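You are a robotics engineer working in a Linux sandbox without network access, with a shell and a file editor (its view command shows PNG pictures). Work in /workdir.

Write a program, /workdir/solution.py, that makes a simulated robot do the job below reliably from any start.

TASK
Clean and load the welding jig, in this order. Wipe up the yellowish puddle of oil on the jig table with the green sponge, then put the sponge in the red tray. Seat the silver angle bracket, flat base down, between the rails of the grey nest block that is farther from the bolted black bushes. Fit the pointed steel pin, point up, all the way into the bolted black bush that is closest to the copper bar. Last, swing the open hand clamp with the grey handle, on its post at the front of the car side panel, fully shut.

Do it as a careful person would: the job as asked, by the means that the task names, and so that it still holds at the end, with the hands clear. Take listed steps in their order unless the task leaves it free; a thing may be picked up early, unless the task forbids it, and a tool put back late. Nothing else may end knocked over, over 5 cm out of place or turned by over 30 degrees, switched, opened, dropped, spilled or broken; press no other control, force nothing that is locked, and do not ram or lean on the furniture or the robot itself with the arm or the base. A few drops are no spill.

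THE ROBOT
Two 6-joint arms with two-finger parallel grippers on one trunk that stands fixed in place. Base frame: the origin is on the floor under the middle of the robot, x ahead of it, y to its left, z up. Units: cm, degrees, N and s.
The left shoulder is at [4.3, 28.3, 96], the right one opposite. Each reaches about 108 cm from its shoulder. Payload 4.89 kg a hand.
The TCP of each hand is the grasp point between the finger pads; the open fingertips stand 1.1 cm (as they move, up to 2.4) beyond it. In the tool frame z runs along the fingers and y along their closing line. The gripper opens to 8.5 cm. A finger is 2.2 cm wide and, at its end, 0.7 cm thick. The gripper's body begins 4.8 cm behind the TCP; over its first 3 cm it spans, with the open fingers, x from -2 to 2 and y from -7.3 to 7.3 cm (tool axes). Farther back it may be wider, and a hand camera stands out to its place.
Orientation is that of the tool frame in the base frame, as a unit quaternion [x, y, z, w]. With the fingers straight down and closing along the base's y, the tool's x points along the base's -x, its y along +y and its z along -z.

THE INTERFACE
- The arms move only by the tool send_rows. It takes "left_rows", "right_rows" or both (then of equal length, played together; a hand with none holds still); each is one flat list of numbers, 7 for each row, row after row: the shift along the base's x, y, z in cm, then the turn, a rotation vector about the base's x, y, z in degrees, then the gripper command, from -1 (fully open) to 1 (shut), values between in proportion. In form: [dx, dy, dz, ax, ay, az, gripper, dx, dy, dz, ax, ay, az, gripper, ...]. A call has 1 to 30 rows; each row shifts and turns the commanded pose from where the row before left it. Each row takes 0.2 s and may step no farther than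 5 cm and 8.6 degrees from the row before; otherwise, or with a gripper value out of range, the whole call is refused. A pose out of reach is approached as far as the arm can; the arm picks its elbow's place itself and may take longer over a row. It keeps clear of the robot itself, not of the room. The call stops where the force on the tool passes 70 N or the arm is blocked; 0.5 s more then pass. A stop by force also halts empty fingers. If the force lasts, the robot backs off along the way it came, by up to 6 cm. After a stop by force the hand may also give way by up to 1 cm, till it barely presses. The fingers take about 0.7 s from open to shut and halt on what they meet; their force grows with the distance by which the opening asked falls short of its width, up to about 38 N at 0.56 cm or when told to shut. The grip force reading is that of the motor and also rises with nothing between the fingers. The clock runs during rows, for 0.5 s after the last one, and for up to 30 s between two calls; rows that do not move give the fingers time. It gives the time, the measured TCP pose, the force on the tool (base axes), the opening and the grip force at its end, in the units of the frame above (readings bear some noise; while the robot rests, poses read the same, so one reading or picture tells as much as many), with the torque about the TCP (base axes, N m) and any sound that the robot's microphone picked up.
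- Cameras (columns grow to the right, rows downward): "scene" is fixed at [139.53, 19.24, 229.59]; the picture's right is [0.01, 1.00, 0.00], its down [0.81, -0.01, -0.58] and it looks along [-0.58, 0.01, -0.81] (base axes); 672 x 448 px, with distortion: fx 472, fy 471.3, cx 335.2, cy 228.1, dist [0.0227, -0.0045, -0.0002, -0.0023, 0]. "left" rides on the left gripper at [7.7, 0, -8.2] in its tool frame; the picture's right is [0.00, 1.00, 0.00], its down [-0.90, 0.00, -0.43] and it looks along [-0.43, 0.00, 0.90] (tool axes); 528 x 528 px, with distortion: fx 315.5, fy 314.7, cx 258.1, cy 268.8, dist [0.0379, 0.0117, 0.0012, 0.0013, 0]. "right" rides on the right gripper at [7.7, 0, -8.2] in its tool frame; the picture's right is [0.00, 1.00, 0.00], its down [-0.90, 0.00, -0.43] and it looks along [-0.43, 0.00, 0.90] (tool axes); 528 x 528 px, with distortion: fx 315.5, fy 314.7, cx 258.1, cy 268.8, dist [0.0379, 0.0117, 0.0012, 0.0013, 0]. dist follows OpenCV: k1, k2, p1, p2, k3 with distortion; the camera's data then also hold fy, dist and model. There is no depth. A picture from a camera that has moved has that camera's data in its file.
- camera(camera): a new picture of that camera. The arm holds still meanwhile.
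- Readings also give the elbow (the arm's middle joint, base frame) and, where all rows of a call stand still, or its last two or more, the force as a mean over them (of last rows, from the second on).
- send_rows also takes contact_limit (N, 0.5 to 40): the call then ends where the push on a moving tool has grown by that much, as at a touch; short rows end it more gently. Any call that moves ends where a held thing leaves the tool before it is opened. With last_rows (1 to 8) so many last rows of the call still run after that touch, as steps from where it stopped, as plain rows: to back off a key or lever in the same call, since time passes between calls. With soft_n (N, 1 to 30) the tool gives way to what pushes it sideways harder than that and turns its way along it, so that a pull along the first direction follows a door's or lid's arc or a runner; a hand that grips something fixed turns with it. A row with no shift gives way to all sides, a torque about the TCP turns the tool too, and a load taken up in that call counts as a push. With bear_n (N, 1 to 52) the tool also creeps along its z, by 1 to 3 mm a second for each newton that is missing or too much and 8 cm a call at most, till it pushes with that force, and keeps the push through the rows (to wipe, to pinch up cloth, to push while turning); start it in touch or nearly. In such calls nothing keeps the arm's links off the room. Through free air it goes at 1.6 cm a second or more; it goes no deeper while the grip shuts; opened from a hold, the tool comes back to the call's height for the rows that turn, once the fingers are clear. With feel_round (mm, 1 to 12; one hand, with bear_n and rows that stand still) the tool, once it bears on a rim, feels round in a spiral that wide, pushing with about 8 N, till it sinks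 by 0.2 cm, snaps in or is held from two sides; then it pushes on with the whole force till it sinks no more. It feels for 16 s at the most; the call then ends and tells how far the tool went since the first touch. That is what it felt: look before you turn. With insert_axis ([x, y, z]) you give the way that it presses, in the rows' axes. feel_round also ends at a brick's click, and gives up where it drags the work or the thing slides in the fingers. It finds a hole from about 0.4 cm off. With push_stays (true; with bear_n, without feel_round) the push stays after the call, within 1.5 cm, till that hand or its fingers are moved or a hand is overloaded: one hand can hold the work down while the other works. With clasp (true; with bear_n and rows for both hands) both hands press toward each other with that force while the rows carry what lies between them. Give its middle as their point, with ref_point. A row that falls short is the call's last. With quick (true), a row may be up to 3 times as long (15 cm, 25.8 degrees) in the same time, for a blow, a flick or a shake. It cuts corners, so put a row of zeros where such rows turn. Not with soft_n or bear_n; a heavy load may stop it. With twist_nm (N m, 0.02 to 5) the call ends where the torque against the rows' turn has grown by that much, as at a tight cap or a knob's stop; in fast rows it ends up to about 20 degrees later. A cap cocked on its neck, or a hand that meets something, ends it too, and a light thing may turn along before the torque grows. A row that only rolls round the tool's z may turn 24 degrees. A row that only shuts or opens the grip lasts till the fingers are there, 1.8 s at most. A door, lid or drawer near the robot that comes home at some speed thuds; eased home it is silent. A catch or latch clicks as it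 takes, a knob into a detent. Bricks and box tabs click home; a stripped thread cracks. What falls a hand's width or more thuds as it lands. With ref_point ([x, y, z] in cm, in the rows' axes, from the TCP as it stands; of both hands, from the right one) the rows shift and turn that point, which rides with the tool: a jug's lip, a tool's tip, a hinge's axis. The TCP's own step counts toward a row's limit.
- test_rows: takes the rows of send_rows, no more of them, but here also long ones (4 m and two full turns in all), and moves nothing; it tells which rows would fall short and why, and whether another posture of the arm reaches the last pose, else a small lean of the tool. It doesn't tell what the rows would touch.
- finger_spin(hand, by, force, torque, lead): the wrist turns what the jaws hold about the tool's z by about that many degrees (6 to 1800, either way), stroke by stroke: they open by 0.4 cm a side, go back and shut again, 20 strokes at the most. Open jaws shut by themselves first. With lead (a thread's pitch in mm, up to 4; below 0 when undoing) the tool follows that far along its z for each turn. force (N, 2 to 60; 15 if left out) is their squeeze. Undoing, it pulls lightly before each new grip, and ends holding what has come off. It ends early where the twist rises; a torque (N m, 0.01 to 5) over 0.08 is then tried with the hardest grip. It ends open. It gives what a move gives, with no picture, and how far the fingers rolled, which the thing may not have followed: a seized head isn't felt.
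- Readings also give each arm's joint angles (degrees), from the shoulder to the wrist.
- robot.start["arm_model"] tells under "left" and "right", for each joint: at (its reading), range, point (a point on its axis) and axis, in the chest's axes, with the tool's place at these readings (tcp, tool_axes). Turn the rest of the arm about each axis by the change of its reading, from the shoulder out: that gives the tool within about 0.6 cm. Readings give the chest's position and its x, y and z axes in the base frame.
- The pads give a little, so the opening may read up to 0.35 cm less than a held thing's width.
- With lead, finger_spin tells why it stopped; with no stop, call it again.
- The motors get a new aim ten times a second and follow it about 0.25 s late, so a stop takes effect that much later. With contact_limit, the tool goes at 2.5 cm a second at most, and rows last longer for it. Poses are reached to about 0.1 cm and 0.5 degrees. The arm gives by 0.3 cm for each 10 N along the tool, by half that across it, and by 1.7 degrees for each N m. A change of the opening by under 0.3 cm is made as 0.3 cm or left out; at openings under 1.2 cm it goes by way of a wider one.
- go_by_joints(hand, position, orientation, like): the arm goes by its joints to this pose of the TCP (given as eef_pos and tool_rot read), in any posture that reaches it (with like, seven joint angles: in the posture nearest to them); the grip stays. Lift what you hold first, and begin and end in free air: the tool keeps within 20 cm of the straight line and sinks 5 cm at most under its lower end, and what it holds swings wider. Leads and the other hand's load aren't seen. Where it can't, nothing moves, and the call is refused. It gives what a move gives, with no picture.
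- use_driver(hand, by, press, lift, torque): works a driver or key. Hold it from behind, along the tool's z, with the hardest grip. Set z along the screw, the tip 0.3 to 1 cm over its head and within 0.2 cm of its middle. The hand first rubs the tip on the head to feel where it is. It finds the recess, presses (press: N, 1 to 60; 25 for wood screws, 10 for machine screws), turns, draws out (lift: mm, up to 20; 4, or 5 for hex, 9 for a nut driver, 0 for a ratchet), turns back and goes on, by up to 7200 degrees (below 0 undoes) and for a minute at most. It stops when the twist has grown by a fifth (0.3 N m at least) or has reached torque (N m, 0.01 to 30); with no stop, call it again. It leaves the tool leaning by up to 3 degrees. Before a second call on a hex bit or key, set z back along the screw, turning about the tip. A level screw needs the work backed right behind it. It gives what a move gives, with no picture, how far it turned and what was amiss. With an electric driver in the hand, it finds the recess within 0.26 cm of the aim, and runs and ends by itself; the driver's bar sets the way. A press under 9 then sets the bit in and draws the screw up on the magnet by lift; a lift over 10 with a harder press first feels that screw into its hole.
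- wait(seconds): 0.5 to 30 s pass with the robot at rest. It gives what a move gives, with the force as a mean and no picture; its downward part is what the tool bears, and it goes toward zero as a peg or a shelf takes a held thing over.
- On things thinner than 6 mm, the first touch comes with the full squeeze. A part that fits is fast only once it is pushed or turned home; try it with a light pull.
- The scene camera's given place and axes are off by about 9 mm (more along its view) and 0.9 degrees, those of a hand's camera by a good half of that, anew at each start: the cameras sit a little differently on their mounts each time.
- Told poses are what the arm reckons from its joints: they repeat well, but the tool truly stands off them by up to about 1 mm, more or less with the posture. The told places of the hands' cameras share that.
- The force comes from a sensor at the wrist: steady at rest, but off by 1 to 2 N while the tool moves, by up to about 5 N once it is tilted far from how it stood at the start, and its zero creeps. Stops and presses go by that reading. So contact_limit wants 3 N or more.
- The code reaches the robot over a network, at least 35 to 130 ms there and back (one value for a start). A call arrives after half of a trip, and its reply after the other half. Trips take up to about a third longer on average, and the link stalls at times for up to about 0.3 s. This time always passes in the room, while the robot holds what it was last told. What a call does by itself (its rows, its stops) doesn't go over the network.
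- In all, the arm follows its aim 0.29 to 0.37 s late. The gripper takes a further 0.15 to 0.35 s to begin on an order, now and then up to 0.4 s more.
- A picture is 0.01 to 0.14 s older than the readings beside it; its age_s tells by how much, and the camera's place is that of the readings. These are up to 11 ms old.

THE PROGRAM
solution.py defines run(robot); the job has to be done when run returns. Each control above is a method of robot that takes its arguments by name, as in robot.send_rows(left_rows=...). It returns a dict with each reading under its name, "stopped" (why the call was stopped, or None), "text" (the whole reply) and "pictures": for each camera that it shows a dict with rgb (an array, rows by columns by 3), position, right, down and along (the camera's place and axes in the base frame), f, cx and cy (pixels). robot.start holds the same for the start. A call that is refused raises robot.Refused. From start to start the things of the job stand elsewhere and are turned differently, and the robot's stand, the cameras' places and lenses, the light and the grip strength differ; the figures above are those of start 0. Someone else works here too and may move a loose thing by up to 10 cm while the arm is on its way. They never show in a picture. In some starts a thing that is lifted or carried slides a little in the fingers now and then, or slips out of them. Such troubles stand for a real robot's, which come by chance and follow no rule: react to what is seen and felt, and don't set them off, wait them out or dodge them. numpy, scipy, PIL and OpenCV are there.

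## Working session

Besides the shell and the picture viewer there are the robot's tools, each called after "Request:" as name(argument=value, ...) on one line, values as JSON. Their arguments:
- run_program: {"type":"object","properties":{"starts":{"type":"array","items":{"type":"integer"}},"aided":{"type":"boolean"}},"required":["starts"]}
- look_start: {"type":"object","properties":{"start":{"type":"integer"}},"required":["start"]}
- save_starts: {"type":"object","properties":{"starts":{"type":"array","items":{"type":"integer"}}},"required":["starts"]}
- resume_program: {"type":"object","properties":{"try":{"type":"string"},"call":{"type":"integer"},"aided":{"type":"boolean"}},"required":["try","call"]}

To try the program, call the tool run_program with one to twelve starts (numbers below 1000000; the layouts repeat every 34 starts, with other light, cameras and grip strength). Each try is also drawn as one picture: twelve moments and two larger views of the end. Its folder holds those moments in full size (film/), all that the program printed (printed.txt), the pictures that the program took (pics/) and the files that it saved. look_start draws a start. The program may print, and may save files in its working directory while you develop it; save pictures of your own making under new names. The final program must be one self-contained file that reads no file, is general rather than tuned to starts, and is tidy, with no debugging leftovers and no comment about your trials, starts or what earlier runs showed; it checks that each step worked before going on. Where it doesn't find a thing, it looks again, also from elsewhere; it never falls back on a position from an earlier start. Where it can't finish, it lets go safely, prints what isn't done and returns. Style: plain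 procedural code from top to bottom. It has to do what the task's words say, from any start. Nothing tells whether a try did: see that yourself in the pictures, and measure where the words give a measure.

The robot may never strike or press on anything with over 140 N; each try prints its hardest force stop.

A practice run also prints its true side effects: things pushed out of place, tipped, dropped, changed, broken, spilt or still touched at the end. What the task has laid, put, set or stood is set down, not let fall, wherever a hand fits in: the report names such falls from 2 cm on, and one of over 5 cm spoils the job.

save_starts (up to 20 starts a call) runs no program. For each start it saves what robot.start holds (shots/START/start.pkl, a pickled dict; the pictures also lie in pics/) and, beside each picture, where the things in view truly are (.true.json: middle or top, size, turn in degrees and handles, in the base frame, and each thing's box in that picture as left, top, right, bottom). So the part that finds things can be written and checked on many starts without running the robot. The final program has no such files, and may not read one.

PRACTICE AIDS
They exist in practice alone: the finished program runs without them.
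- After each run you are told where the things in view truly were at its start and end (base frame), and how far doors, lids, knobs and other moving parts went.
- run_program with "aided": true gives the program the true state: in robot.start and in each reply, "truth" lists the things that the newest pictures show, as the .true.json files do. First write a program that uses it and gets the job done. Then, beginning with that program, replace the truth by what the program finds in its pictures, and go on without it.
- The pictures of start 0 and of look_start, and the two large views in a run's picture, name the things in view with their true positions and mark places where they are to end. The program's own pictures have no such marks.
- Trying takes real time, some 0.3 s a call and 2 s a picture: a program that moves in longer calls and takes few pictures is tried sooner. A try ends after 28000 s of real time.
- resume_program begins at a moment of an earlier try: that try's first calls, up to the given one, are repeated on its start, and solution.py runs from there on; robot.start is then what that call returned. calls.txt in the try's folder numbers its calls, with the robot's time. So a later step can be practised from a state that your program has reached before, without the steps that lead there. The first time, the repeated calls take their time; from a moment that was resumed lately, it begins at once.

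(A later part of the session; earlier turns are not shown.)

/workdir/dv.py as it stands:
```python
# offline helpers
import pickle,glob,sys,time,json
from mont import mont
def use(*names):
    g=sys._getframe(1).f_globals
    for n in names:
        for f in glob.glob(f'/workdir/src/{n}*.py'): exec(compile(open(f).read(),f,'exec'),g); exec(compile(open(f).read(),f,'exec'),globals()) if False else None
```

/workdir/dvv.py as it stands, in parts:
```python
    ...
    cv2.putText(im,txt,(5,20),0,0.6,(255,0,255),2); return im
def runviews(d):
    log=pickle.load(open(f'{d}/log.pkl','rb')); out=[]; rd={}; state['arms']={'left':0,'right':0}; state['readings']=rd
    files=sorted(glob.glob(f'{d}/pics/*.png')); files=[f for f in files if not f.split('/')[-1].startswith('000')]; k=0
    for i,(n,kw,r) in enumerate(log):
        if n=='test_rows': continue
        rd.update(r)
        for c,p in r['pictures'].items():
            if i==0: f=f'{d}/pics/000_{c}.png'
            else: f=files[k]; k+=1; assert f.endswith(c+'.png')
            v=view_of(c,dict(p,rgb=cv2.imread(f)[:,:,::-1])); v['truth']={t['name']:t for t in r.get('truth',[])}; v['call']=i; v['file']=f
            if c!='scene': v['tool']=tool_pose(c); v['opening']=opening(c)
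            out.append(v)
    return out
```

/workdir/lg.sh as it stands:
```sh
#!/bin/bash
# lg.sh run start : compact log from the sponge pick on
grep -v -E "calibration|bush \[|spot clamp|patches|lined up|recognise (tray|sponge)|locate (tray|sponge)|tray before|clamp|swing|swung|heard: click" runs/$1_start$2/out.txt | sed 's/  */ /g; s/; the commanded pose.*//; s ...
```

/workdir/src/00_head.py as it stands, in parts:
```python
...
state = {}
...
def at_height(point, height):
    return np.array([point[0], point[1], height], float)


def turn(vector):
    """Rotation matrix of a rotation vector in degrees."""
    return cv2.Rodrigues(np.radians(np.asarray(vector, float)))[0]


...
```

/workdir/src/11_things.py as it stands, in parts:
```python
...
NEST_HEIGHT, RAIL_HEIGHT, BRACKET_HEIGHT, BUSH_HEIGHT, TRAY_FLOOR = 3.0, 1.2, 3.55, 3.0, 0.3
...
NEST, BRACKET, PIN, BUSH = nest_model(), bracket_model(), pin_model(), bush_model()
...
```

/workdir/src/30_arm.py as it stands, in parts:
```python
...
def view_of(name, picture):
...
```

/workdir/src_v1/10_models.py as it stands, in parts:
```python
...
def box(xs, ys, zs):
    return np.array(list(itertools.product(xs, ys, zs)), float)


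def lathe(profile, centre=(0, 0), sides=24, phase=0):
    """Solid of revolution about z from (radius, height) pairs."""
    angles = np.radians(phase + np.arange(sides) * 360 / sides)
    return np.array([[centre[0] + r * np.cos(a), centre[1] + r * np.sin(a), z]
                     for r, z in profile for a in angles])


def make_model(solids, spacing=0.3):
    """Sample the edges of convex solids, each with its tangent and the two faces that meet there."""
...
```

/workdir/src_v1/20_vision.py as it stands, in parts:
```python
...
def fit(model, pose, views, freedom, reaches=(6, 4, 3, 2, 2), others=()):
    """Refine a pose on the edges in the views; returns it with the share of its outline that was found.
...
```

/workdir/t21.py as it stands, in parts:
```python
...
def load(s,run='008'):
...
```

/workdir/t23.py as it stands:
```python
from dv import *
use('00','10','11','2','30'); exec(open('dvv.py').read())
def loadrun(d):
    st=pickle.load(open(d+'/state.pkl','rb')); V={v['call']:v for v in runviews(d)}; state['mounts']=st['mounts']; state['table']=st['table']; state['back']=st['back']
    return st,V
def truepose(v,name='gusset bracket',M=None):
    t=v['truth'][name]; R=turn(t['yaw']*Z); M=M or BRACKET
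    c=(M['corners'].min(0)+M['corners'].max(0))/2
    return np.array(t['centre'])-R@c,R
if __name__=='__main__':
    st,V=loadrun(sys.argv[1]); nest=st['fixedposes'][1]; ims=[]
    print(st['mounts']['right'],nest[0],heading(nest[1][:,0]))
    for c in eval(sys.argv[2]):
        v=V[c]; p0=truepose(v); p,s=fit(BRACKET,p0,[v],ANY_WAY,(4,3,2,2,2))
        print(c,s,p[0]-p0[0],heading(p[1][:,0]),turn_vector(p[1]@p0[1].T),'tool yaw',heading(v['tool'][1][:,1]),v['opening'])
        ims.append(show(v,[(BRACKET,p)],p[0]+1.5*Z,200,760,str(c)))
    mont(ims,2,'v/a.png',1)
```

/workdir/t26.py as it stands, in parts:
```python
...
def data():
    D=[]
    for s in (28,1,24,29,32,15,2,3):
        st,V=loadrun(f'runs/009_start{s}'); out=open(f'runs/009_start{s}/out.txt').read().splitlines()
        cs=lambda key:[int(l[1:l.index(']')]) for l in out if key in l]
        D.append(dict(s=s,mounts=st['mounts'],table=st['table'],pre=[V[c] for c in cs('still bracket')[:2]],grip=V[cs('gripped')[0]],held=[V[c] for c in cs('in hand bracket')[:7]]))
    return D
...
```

View /workdir/v/a.png

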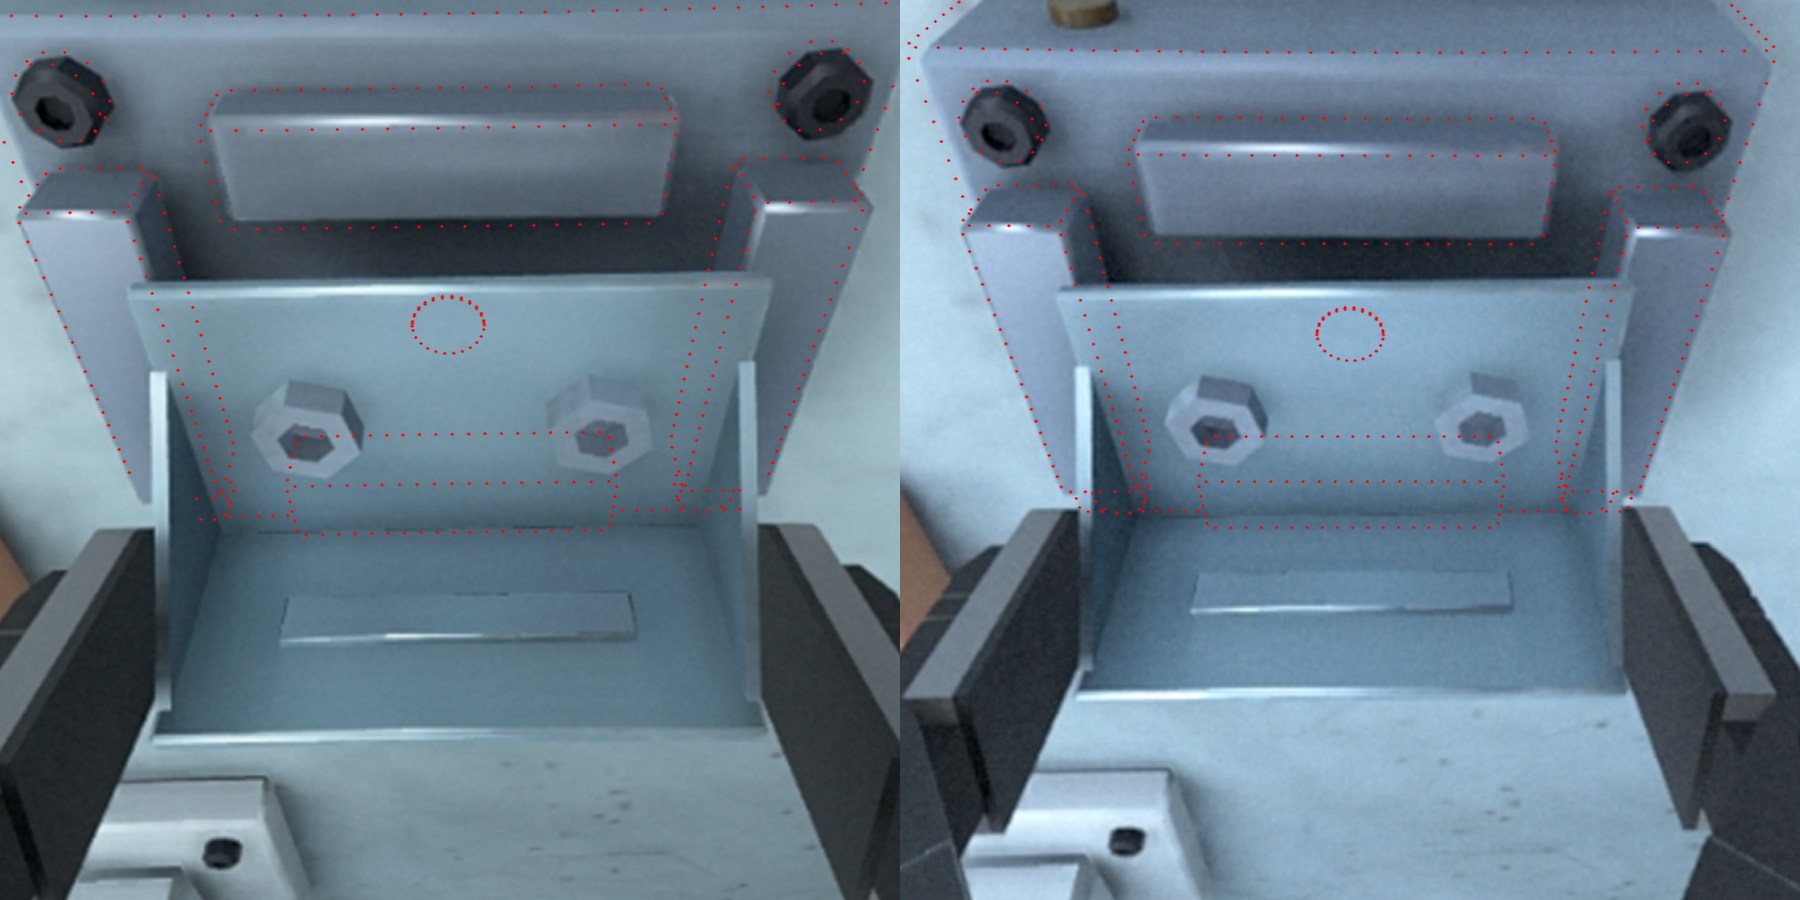

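```bash
cd /workdir && cat > t30.py <<'EOF'
exec(open('t26.py').read().rsplit('if __name__',1)[0])
D=data()
def exact(p,J): return at_height(J@np.round(J.T@np.array(p)),0)
def mkb(P):
    sh,wy=P['sheet'],P['wy']
    solids = [box((-4, 4), (-2.5, 2.5), (0, sh)), box((-4, 4), (wy, 2.5), (sh, 3.6))]
    for side in (-1, 1):
        solids.append(np.array([[side * x, y, z] for x in (P['gi'], P['gx']) for y, z in ((P['gy'], sh), (wy, sh), (wy, P['gz']))]))
        solids.append(lathe([(P['nr'], sh), (P['nr'], P['nh'])], (side * P['nx'], P['ny']), 6, P['ph']))
        solids.append(lathe([(P['hr'], P['nh']), (P['hr'], P['nh']+.02)], (side * P['nx'], P['ny']), 6, P['ph']))
    m=make_model(solids,0.2); keep=(np.abs(m['tangents'][:,0])<.999)
    return {k:(v if k in('hulls','corners') else v[keep]) for k,v in m.items()}
def mkn(P):
    solids = [box((-P['px'], P['px']), (-P['py'], P['py']), (-NEST_HEIGHT, 0)), lathe([(0.6, 0), (0.6, 0.05)])]
    for side in (-1, 1):
        solids.append(box((side * P['ei'], side * P['eo']), (-P['el'], P['el']), (0, P['rh'])))
        solids.append(box((-P['sl'], P['sl']), (side * P['si'], side * P['so']), (0, P['rh'])))
        solids += [lathe([(P['br'], 0), (P['br'], P['bh'])], (side * P['bx'], y), 12) for y in (-P['by'], P['by'])]
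    return make_model(solids)
def tune(P,total,keys,steps=(.06,.03,.015)):
    best=total(P); print('start',best)
    for step in steps:
      for rep in range(2):
        for k in keys:
            st=step*(50 if k=='ph' else 1)
            for sg in (1,-1):
                moved=False
                while True:
                    Q=dict(P); Q[k]+=sg*st; s=total(Q)
                    if s>best+.0005: P,best,moved=Q,s,True
                    else: break
                if moved: break
      print(step,round(best,3),{k:round(v,2) for k,v in P.items()},flush=True)
    return P
for d in D:
    st=pickle.load(open(f"runs/009_start{d['s']}/state.pkl",'rb')); d['nest']=st['fixedposes'][1]; d['J']=turn((round(st['back']/45)*45-90)*Z)
if __name__=='__main__':
  if sys.argv[1]=='b':
    def total(P):
        M=mkb(P); S=[]
        for d in D:
            state['mounts']=d['mounts']; B=d['nest'][0]+d['J']@[21,-11,-3]
            for v in d['pre']: S.append(fit(M,(B,d['J']),[v],[np.r_[d['J'][:,0],0,0,0]],(2,2))[1])
        return np.mean(S)
    tune(dict(gy=-1.18,gz=3.2,gi=3.83,gx=4.04,nx=2.0,ny=-.24,nr=.75,nh=.82,hr=.38,ph=-15,sheet=.3,wy=2.33),total,'ny nh wy sheet gy gz gi gx nx nr hr ph'.split())
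  else:
    items=[]
    MB=mkb(dict(gy=-1.18,gz=3.2,gi=3.83,gx=4.04,nx=2.0,ny=-.24,nr=.75,nh=.82,hr=.38,ph=-15,sheet=.3,wy=2.33))
    for d in D:
        state['mounts']=d['mounts']; V=loadrun(f"runs/009_start{d['s']}")[1]
        for v in d['held'][:1]: items.append((d,v,[(BRACKET,truepose(v))]))
        items+=[(d,v,[]) for c,v in V.items() if 10<c<22 and np.linalg.norm(v['told'][0]-d['nest'][0])<26][:2]
    print(len(items))
    def total(P):
        M=mkn(P); S=[]
        for d,v,o in items:
            state['mounts']=d['mounts']; S.append(fit(M,d['nest'],[v],[np.r_[d['J'][:,0],0,0,0]],(2,2) if o else (2,),o)[1])
        return np.mean(S)
    tune(dict(px=6,py=5,ei=4.13,eo=5.53,el=2.93,sl=2.92,si=2.65,so=4.05,rh=1.2,br=.54,bh=.5,bx=4.9,by=4.05),total,'bh br bx by si so ei eo el sl px py'.split())
EOF
export OMP_NUM_THREADS=1 OPENBLAS_NUM_THREADS=1; (python3 t30.py b > v/b.txt 2>&1 &) ; python3 t30.py n; sleep 5; cat v/b.txt
```

```text
bash:  3581 Killed                     python3 t30.py n
```

```bash
cd /workdir && free -g | head -2; cat v/b.txt; pgrep -fa t30; sleep 100; cat v/b.txt
```

```text
               total        used        free      shared  buff/cache   available
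Mem:               3           2           1           0           0           1
start 0.6987178547906088
0.06 0.711 {'gy': -1.06, 'gz': 3.2, 'gi': 3.83, 'gx': 4.04, 'nx': 2.0, 'ny': -0.24, 'nr': 0.75, 'nh': 0.82, 'hr': 0.38, 'ph': -15, 'sheet': 0.3, 'wy': 2.33}
0.03 0.711 {'gy': -1.06, 'gz': 3.2, 'gi': 3.83, 'gx': 4.04, 'nx': 2.0, 'ny': -0.24, 'nr': 0.75, 'nh': 0.82, 'hr': 0.38, 'ph': -15, 'sheet': 0.3, 'wy': 2.33}
0.015 0.711 {'gy': -1.06, 'gz': 3.2, 'gi': 3.83, 'gx': 4.04, 'nx': 2.0, 'ny': -0.24, 'nr': 0.75, 'nh': 0.82, 'hr': 0.38, 'ph': -15, 'sheet': 0.3, 'wy': 2.33}
```

```bash
cd /workdir && python3 - <<'EOF'
s=open('dvv.py').read()
s=s.replace("def runviews(d):","def runviews(d,only=None):").replace("            v=view_of(c,dict(p,","            if only is not None and i not in only: continue\n            v=view_of(c,dict(p,")
open('dvv.py','w').write(s)
s=open('t23.py').read().replace("def loadrun(d):","def loadrun(d,only=None):").replace("runviews(d)","runviews(d,only)"); open('t23.py','w').write(s)
s=open('t26.py').read()
s=s.replace("""st,V=loadrun(f'runs/009_start{s}'); out=open(f'runs/009_start{s}/out.txt').read().splitlines()
        cs=lambda key:[int(l[1:l.index(']')]) for l in out if key in l]""","""out=open(f'runs/009_start{s}/out.txt').read().splitlines()
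        cs=lambda key:[int(l[1:l.index(']')]) for l in out if key in l]
        st,V=loadrun(f'runs/009_start{s}',cs('still bracket')[:2]+cs('gripped')[:1]+cs('in hand bracket')[:7])""")
open('t26.py','w').write(s)
s=open('t30.py').read().replace("""start{d['s']}")[1]""","""start{d['s']}",range(10,22))[1]"""); open('t30.py','w').write(s)
EOF
export OMP_NUM_THREADS=1 OPENBLAS_NUM_THREADS=1; time python3 t30.py n
```

```text
23
start 0.518412316473553
0.06 0.55 {'px': 5.88, 'py': 5, 'ei': 4.13, 'eo': 5.53, 'el': 2.93, 'sl': 2.86, 'si': 2.77, 'so': 4.17, 'rh': 1.2, 'br': 0.54, 'bh': 0.5, 'bx': 4.9, 'by': 4.05}
0.03 0.567 {'px': 5.91, 'py': 5.03, 'ei': 4.13, 'eo': 5.56, 'el': 2.93, 'sl': 2.86, 'si': 2.8, 'so': 4.14, 'rh': 1.2, 'br': 0.51, 'bh': 0.5, 'bx': 4.9, 'by': 4.02}
0.015 0.571 {'px': 5.91, 'py': 5.03, 'ei': 4.13, 'eo': 5.55, 'el': 2.93, 'sl': 2.84, 'si': 2.8, 'so': 4.14, 'rh': 1.2, 'br': 0.53, 'bh': 0.48, 'bx': 4.9, 'by': 4.02}
real	0m57.592s
user	0m56.686s
sys	0m0.816s
```

```bash
cd /workdir && for s in 1 24 29 32 28 15 2 3; do echo "== $s"; ./lg.sh 009 $s | grep -E "TRUTH|STOP|TEXT|oil|seated|sponge down"; ./lg.sh 009 $s | sed -n '/locate pin/,$p' | grep -v -E "TRUTH|STOP|TEXT|locate|still"; done
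```

```text
== 1
[40] oil [41.0] 1.0
[50] oil [] 1.0
[57] sponge down [0.13 0.11 0.46]
[185] TRUTH moved gusset bracket [57.3 20.4 77.1] [57.4 20.4 76.4] -46.0 9
[192] seated 0.67 [-0.48 -0.03 0.69] 8.84
[219] seated 0.73 [ 0.01 -0.07 0.06] 1.96
[223] way pin True lean 40.0 40.0 yaw -121.86 -121.82 1.8 44.44
[232] gripped [ 0.11 -0.06 0. ] 0.79
[235] truth held [0.06 0.04 0.01] yaw -45.0 tilt 1 est yaw -0.1 tilt 0.1
[235] in hand pin 0.71 0.76 [ 0.09 0. -0.05] [ 0. 0.23 -0. ]
[235] bush 0.64 [0.05 0.06 0. ]
[238] truth held [ 0.06 -0.01 0.09] yaw -45.0 tilt 1 est yaw -0.0 tilt 0.0
[238] in hand pin 0.47 0.66 [ 0.05 0. -0.12] [ 0. -0.61 -0. ]
[242] pin down [0. 0. 0.] 2.07
[243] pin home 0.11
[251] fitted 0.71 [ 0.06 0.09 -0.06] 0.47
== 24
[39] oil [41.8] 1.0
[49] oil [] 1.0
[56] sponge down [ 0.13 -0.06 0.43]
[189] seated 0.71 [-0.06 -0.08 0.12] 2.4
[193] way pin True lean 40.0 40.0 yaw -115.87 -115.95 1.8 25.28
[203] gripped [-0.02 0.01 0. ] 0.77
[206] truth held [-0.14 0.07 -0.03] yaw -45.0 tilt 0 est yaw -0.2 tilt 0.2
[206] in hand pin 0.5 0.78 [-0.02 -0. -0.02] [0. 0.16 0. ]
[206] bush 0.56 [ 0.01 -0.02 0. ]
[209] truth held [-0.13 0.04 -0.03] yaw -45.0 tilt 0 est yaw -0.2 tilt 0.1
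[209] in hand pin 0.6 0.71 [ 0.04 0. -0.05] [ 0. -0.14 -0. ]
[212] pin down [0. 0. 0.] 2.27
[213] pin home 0.06
[221] fitted 0.63 [0.08 0.01 0.04] 0.6
== 29
[39] oil [41.1] 1.0
[49] oil [] 1.0
[56] sponge down [ 0.08 -0.14 0.45]
[170] seated 0.71 [-0.01 0.34 0.5 ] 5.93
[251] seated 0.71 [0. 0.08 0.14] 2.45
[255] way pin True lean 40.0 40.0 yaw -119.24 -149.32 1.8 15.41
[265] gripped [0.01 0. 0. ] 0.71
[268] truth held [ 0.02 0.01 -0.11] yaw -68.0 tilt 1 est yaw -22.3 tilt 1.0
[268] in hand pin 0.45 0.51 [-0.22 0. 0.14] [-0. -0.4 0. ]
[268] bush 0.55 [-0.08 0.02 0. ]
[271] truth held [-0.01 -0.06 -0.15] yaw -75.0 tilt 0 est yaw -30.0 tilt 0.2
[271] in hand pin 0.49 0.52 [-0.02 0. -0.04] [ 0. -0.19 -0. ]
[278] pin down [0. 0. 0.] 2.14
[279] pin home 0.01
[287] fitted 0.74 [-0.16 0.08 -0.03] 0.79
== 32
[39] oil [41.7] 1.0
[49] oil [] 1.0
[56] sponge down [0.16 0.05 0.45]
[112] seated 0.69 [-0.03 -0.1 0.02] 2.78
[116] way pin True lean 48.0 48.0 yaw 167.52 -132.86 1.8 15.68
[126] gripped [-0.01 -0.06 0. ] 0.77
[130] truth held [-0.2 0.05 0.21] yaw 54.0 tilt 45 est yaw 89.0 tilt 47.7
[130] in hand pin 0.06 0.44 [ 0.15 -0. 0.56] [-0. 5.85 -0. ]
[130] bush 0.65 [ 0.09 -0.01 0. ]
[133] truth held [-0.03 -0.03 -0.09] yaw 7.0 tilt 1 est yaw 59.9 tilt 0.0
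[133] in hand pin 0.43 0.46 [-0.13 -0. 0.44] [ 0. 1.44 -0. ]
[137] pin down [0. 0. 0.] 2.23
[138] pin home 0.1
[146] fitted 0.64 [ 0.16 -0.03 -0.11] 0.21
== 28
[39] oil [41.0] 1.0
[49] oil [] 1.0
[56] sponge down [ 0.05 -0.05 0.53]
[182] TRUTH moved gusset bracket [ 60.1 -36.2 77. ] [ 60. -36.1 76.4] -90.0 9
[189] seated 0.72 [-0.42 -0.08 0.69] 9.29
[316] TRUTH moved gusset bracket [ 60. -36.1 77. ] [ 60. -36.2 76.4] -90.0 9
[323] seated 0.66 [-0.48 -0.03 0.77] 8.77
[441] TRUTH moved gusset bracket [ 60. -36.2 77.1] [ 60. -36.3 76.4] -91.0 9
[448] seated 0.69 [-0.58 -0.06 0.71] 9.69
[587] TRUTH moved gusset bracket [ 60. -36.2 77. ] [ 60. -36.2 76.4] -91.0 9
[594] seated 0.57 [-0.47 -0.08 0.81] 7.25
[623] seated 0.73 [ 0.03 -0.1 0.03] 1.67
[627] way pin True lean 40.0 40.0 yaw 179.71 179.75 1.8 21.0
[637] gripped [0.02 0.13 0. ] 0.71
[640] truth held [0.01 0.02 0.09] yaw -90.0 tilt 0 est yaw -0.0 tilt 0.1
[640] in hand pin 0.71 0.72 [ 0.03 -0. -0.04] [ 0. -0.12 0. ]
[640] bush 0.65 [0.03 0.02 0. ]
[643] truth held [ 0.06 -0.04 0.09] yaw -90.0 tilt 0 est yaw -0.0 tilt 0.1
[643] in hand pin 0.47 0.65 [-0.03 0. -0.07] [ 0. -0.36 -0. ]
[648] pin down [0. 0. 0.] 2.89
[650] truth held [ 0.11 -0.02 0.05] yaw -90.0 tilt 0 est yaw -0.0 tilt 0.5
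[650] in hand pin 0.6 0.71 [ 0.21 0. -0.13] [-0. 0.52 0. ]
[655] pin down [0. 0. 0.] 2.23
[656] pin home 0.26
[664] fitted 0.72 [0.05 0.05 0.05] 0.02
== 15
[46] oil [41.3] 1.0
[56] oil [] 1.0
[63] sponge down [ 0.17 -0.04 0.4 ]
[104] seated 0.73 [-0.06 -0.1 -0.02] 1.87
[108] way pin True lean 40.0 40.0 yaw -120.37 -120.34 1.8 34.24
[118] gripped [ 0.18 -0.06 0. ] 0.81
[121] truth held [ 0.01 0.17 -0.14] yaw -47.0 tilt 1 est yaw -0.4 tilt 0.2
[121] in hand pin 0.71 0.86 [-0.02 -0. -0.03] [-0. -0.55 -0. ]
[121] bush 0.66 [ 0.05 -0.01 0. ]
[124] truth held [-0.04 0.11 -0.09] yaw -47.0 tilt 0 est yaw -0.2 tilt 0.3
[124] in hand pin 0.68 0.69 [0.1 0. 0.18] [0. 1.61 0. ]
[129] pin down [0. 0. 0.] 2.73
[131] truth held [ 0.01 0.15 -0.11] yaw -47.0 tilt 0 est yaw -0.3 tilt 0.3
[131] in hand pin 0.68 0.76 [ 0.02 -0. 0.02] [ 0. 0.06 -0. ]
[135] pin down [0. 0. 0.] 2.28
[136] pin home -0.02
[144] fitted 0.7 [ 0.11 0.07 -0.12] 0.43
== 2
[43] oil [41.5] 1.0
[53] oil [] 1.0
[60] sponge down [ 0.13 -0.17 0.5 ]
[187] TRUTH moved gusset bracket [57.4 20.4 77.1] [57.3 20.5 76.4] -46.0 9
[194] seated 0.69 [-0.37 -0.07 0.7 ] 8.76
[245] seated 0.72 [0.02 0. 0.06] 2.15
[249] way pin True lean 40.0 40.0 yaw -121.8 -121.7 1.8 44.44
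[259] gripped [ 0.2 -0.08 0. ] 0.68
[262] truth held [-0.08 0.02 0.08] yaw -46.0 tilt 1 est yaw -0.0 tilt 0.2
[262] in hand pin 0.64 0.75 [ 0.18 -0. -0.19] [0. 0.32 0. ]
[262] bush 0.62 [0. 0.04 0. ]
[265] truth held [-0.25 -0.01 0.25] yaw -46.0 tilt 1 est yaw -0.1 tilt 0.2
[265] in hand pin 0.52 0.52 [-0.01 0. -0.04] [ 0. -0.28 0. ]
[270] pin down [0. 0. 0.] 2.16
[271] pin home 0.26
[279] fitted 0.69 [0.03 0.09 0.04] 0.5
== 3
[39] oil [41.6] 1.0
[49] oil [] 1.0
[56] sponge down [0.11 0.05 0.49]
[120] seated 0.73 [ 0.02 -0.05 0. ] 1.88
[124] way pin True lean 40.0 40.0 yaw -121.93 -121.78 1.8 44.47
[133] gripped [ 0.1 -0.05 0. ] 0.82
[136] truth held [ 0.05 -0.1 0.05] yaw -45.0 tilt 1 est yaw 0.0 tilt 0.3
[136] in hand pin 0.79 0.83 [ 0.02 -0. -0.08] [-0. -0.34 0. ]
[136] bush 0.64 [-0.01 0.01 0. ]
[139] truth held [ 0.02 -0.07 0.08] yaw -45.0 tilt 1 est yaw 0.1 tilt 0.3
[139] in hand pin 0.68 0.71 [ 0.07 0. -0.05] [-0. 0.11 -0. ]
[145] pin down [0. 0. 0.] 2.12
[146] pin home 0.0
[154] fitted 0.72 [ 0.02 0.08 -0.01] 0.3
```

```bash
cd /workdir && ls && wc -l src/*.py && cat mk.sh lg.sh && cat src/00_head.py src/10_models.py src/11_things.py
```

```text
__pycache__
dev
dv.py
dvv.py
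lg.sh
ls1.py
m1.npy
mk.sh
mkexp.py
mont.py
ms.py
off.py
pics
runs
shots
solution.py
src
src_v1
start0
t1.py
t10.py
t11.py
t12.py
t13.py
t14.py
t15.py
t16.py
t17.py
t18.py
t19.py
t2.py
t20.py
t21.py
t22.py
t23.py
t24.py
t25.py
t26.py
t27.py
t28.py
t29.py
t3.py
t30.py
t4.py
t5.py
t6.py
t7.py
t8.py
t9.py
v
vw.py
  104 src/00_head.py
   55 src/10_models.py
   71 src/11_things.py
  157 src/20_vision.py
   74 src/21_colour.py
   53 src/22_scan.py
  257 src/30_arm.py
  160 src/40_survey.py
  117 src/50_find.py
  166 src/60_handle.py
  156 src/70_wipe.py
  178 src/75_parts.py
  131 src/80_clamp.py
   25 src/90_run.py
 1704 total
#!/bin/bash
cd /workdir; if [ "$1" = final ]; then cat src/*.py > solution.py; else cat src/*.py dev/rec.py $1 > solution.py; fi; python3 -m py_compile solution.py
#!/bin/bash
# lg.sh run start : compact log from the sponge pick on
grep -v -E "calibration|bush \[|spot clamp|patches|lined up|recognise (tray|sponge)|locate (tray|sponge)|tray before|clamp|swing|swung|heard: click" runs/$1_start$2/out.txt | sed 's/  */ /g; s/; the commanded pose.*//; s/stopped in row/row/' | cut -c1-150 | tail -n +3
"""Clean and load the welding jig: wipe the oil, seat the bracket, fit the pin, shut the clamp.

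Lengths are in cm, angles in degrees, places in the robot's base frame. A pose is a pair
(position, rotation matrix). Things are found by fitting the edges of simple solid models
to the camera pictures.
"""
import itertools

import cv2
import numpy as np
from scipy.optimize import least_squares
from scipy.spatial import ConvexHull
from scipy.spatial.transform import Rotation

X, Y, Z = np.eye(3)
FINGERS_DOWN = np.diag([-1.0, 1.0, -1.0])
CAMERA_ON_TOOL = np.array([7.7, 0.0, -8.2])
CAMERA_TILT = 25.5
FULL_OPENING = 8.5
CRUISING_HEIGHT = 12.5
ATTEMPTS = 10

state = {}


class Trouble(Exception):
    """A step cannot be finished."""


class Mishap(Trouble):
    """A thing has been moved or has slipped out of the fingers, so the attempt begins anew."""


# ---------------------------------------------------------------- geometry

def unit(vector):
    return np.asarray(vector, float) / np.linalg.norm(vector)


def flat(vector):
    return np.array([vector[0], vector[1], 0.0])


def at_height(point, height):
    return np.array([point[0], point[1], height], float)


def turn(vector):
    """Rotation matrix of a rotation vector in degrees."""
    return cv2.Rodrigues(np.radians(np.asarray(vector, float)))[0]


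def turn_vector(matrix):
    return Rotation.from_matrix(matrix).as_rotvec(degrees=True)


def heading(vector):
    return np.degrees(np.arctan2(vector[1], vector[0]))


def direction(angle):
    return turn(angle * Z)[:, 0]


def angle_between(a, b):
    return np.degrees(np.arccos(np.clip(unit(a) @ unit(b), -1, 1)))


def wrap(angle, period=360):
    return (angle + period / 2) % period - period / 2


def swing(a, b):
    """Smallest rotation that takes direction a to direction b."""
    axis = np.cross(a, b)
    return turn(axis / (np.linalg.norm(axis) + 1e-12) * angle_between(a, b))


def compose(a, b):
    return a[0] + a[1] @ b[0], a[1] @ b[1]


def invert(pose):
    return -pose[1].T @ pose[0], pose[1].T


def placed(points, pose):
    return points @ pose[1].T + pose[0]


def shifted(pose, shift):
    return pose[0] + shift, pose[1]


def tool_turn(yaw, lean=0.0, lean_toward=None):
    """Tool pointing down with its camera looking along yaw, then leant toward a heading."""
    toward = direction(yaw if lean_toward is None else lean_toward)
    return turn(np.cross(toward, Z) * lean) @ turn(yaw * Z) @ FINGERS_DOWN


def fingertip_reach(opening):
    """How far the fingertips stand beyond the TCP at this opening."""
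    return np.sqrt(32.66 - (opening / 2 - 0.55) ** 2) - 3.255


# ---------------------------------------------------------------- solid models

def box(xs, ys, zs):
    return np.array(list(itertools.product(xs, ys, zs)), float)


def lathe(profile, centre=(0, 0), sides=24, phase=0):
    """Solid of revolution about z from (radius, height) pairs."""
    angles = np.radians(phase + np.arange(sides) * 360 / sides)
    return np.array([[centre[0] + r * np.cos(a), centre[1] + r * np.sin(a), z]
                     for r, z in profile for a in angles])


def make_model(solids, spacing=0.3):
    """Sample the edges of convex solids, each with its tangent and the two faces that meet there."""
    samples, hulls = [], []
    for corners in solids:
        hull = ConvexHull(corners)
        faces = hull.equations
        hulls.append(np.unique(faces.round(5), axis=0))
        for face, neighbours in enumerate(hull.neighbors):
            for k, other in enumerate(neighbours):
                if other < face or faces[face, :3] @ faces[other, :3] > 0.9999:
                    continue
                a, b = corners[np.delete(hull.simplices[face], k)]
                length = np.linalg.norm(b - a)
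                count = max(1, round(length / spacing))
                samples += [[*(a + (b - a) * (i + 0.5) / count), *unit(b - a), *faces[face], *faces[other],
                             length / count] for i in range(count)]
    samples = np.array(samples)
    return dict(points=samples[:, :3], tangents=samples[:, 3:6], face_a=samples[:, 6:10],
                face_b=samples[:, 10:14], lengths=samples[:, 14], hulls=hulls, corners=np.vstack(solids),
                crease=np.sum(samples[:, 6:9] * samples[:, 10:13], axis=1) < 0.75)


def hidden(model, points, eye):
    """Which points lie behind the model as seen from eye (all in the model's frame)."""
    result = np.zeros(len(points), bool)
    for faces in model["hulls"]:
        near = points @ faces[:, :3].T + faces[:, 3] + 0.01
        rate = faces[:, :3] @ eye + faces[:, 3] + 0.01 - near
        crossing = -near / np.where(np.abs(rate) < 1e-9, 1e-9, rate)
        enters = np.where(rate < 0, crossing, 0).max(axis=1)
        leaves = np.where(rate >= 0, crossing, 1).min(axis=1)
        result |= enters < leaves
    return result


def visible_edges(model, eye):
    front_a = model["face_a"][:, :3] @ eye + model["face_a"][:, 3] > 0
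    front_b = model["face_b"][:, :3] @ eye + model["face_b"][:, 3] > 0
    index = np.flatnonzero((front_a != front_b) | (front_a & model["crease"]))
    return index[~hidden(model, model["points"][index], eye)]


def nest_model():
    """Origin at the blue dot on the floor of the pocket, x along the pocket."""
    solids = [box((-6, 6), (-5, 5), (-NEST_HEIGHT, 0)), lathe([(0.6, 0), (0.6, 0.05)])]
    for side in (-1, 1):
        solids.append(box((side * 4.13, side * 5.53), (-2.93, 2.93), (0, RAIL_HEIGHT)))
        solids.append(box((-2.92, 2.92), (side * 2.65, side * 4.05), (0, RAIL_HEIGHT)))
        solids += [lathe([(0.54, 0), (0.54, 0.4)], (side * 4.9, y), 12) for y in (-4.05, 4.05)]
    return make_model(solids)


def bracket_model():
    """Origin in the middle of the underside, x along the wall, the wall at +y."""
    sheet = 0.25
    solids = [box((-4, 4), (-2.5, 2.5), (0, sheet)), box((-4, 4), (2.5 - sheet, 2.5), (sheet, BRACKET_HEIGHT))]
    for side in (-1, 1):
        solids.append(np.array([[side * x, y, z] for x in (4 - sheet, 4)
                                for y, z in ((-1.25, sheet), (2.5 - sheet, sheet), (2.5 - sheet, 3.25))]))
        solids.append(lathe([(0.75, sheet), (0.75, 0.85)], (side * 2, -0.3), 6, -15))
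        solids.append(lathe([(0.38, 0.85), (0.38, 0.87)], (side * 2, -0.3), 6, -15))
    return make_model(solids, 0.2)


def pin_model():
    """Origin in the middle of the foot, z toward the point."""
    return make_model([lathe([(0.78, 0), (0.78, 3.1)]), lathe([(1.28, 3.1), (1.28, 3.6)]),
                       lathe([(0.9, 3.6), (0.9, 6.45), (0.3, 8.03)])], 0.2)


def bush_model():
    """Origin on the table, y through the two bolts."""
    return make_model([lathe([(1.97, 0), (1.97, BUSH_HEIGHT)]), lathe([(0.88, BUSH_HEIGHT), (0.88, BUSH_HEIGHT + 0.02)]),
                       box((-0.92, 0.92), (-3.42, 3.42), (0, 0.6))]
                      + [lathe([(0.45, 0.6), (0.45, 1.0)], (0, y), 12) for y in (-2.75, 2.75)])


def sponge_model():
    return make_model([np.vstack([lathe([(0.8, 0), (0.8, 3.0)], (x, y), 12) for x in (-4, 4) for y in (-2.5, 2.5)])], 0.5)


def tray_model():
    solids = [box((-10, 10), (-5, 5), (0, TRAY_FLOOR))]
    for side in (-1, 1):
        solids.append(box((-10, 10), (side * 4.7, side * 5), (TRAY_FLOOR, 3)))
        solids.append(box((side * 9.7, side * 10), (-4.7, 4.7), (TRAY_FLOOR, 3)))
        solids.append(box((side * 10, side * 10.6), (-4, 4), (2.4, 2.8)))
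    return make_model(solids, 0.7)


def clamp_model():
    """The swinging part: origin on the pivot, z along the hinge, x along the handle; shutting turns x toward y."""
    grip = lathe([(0.85, 9.1), (1.42, 9.9), (1.42, 18.05), (1.05, 18.9), (0.4, 19.25)], sides=16)[:, [2, 0, 1]]
    stem = lathe([(0.8, 3), (0.8, 9.1)], sides=16)[:, [2, 0, 1]]
    lever = np.array([[x, y, z] for z in (-1.3, 1.3)
                      for x, y in ((2.5, -2.5), (2.5, 2.4), (11.65, -2.5), (19.45, -0.55), (19.45, 2.4))])
    pad = box((15.15, 18.95), (2.4, 4.85), (-1.5, 1.5))
    solids = [grip, stem, lever @ turn(68.8 * Z).T, pad @ turn(68.8 * Z).T]
    for side in (-1, 1):
        solids.append(lathe([(3.85, side * 1.65), (3.85, side * 2.95)]))
        solids.append(lathe([(1.6, side * 2.95), (1.6, side * 4.3)], sides=12))
    return make_model(solids, 0.6)


NEST_HEIGHT, RAIL_HEIGHT, BRACKET_HEIGHT, BUSH_HEIGHT, TRAY_FLOOR = 3.0, 1.2, 3.55, 3.0, 0.3
HANDLE_OPEN, HANDLE_SHUT = 34.0, 109.0
NEST, BRACKET, PIN, BUSH = nest_model(), bracket_model(), pin_model(), bush_model()
SPONGE, TRAY, CLAMP = sponge_model(), tray_model(), clamp_model()
COPPER = make_model([box((-7.5, 7.5), (-2.5, 2.5), (0, 2.5))], 0.7)
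BACK_OF_JIG = make_model([box((-150, 150), (14, 100), (20, 50))], 100)
CLAMP_POST = make_model([box((-5, 5), (-8, 14), (-47, 4))], 100)
MODELS = {"tray": TRAY, "sponge": SPONGE, "bracket": BRACKET, "pin": PIN}
```

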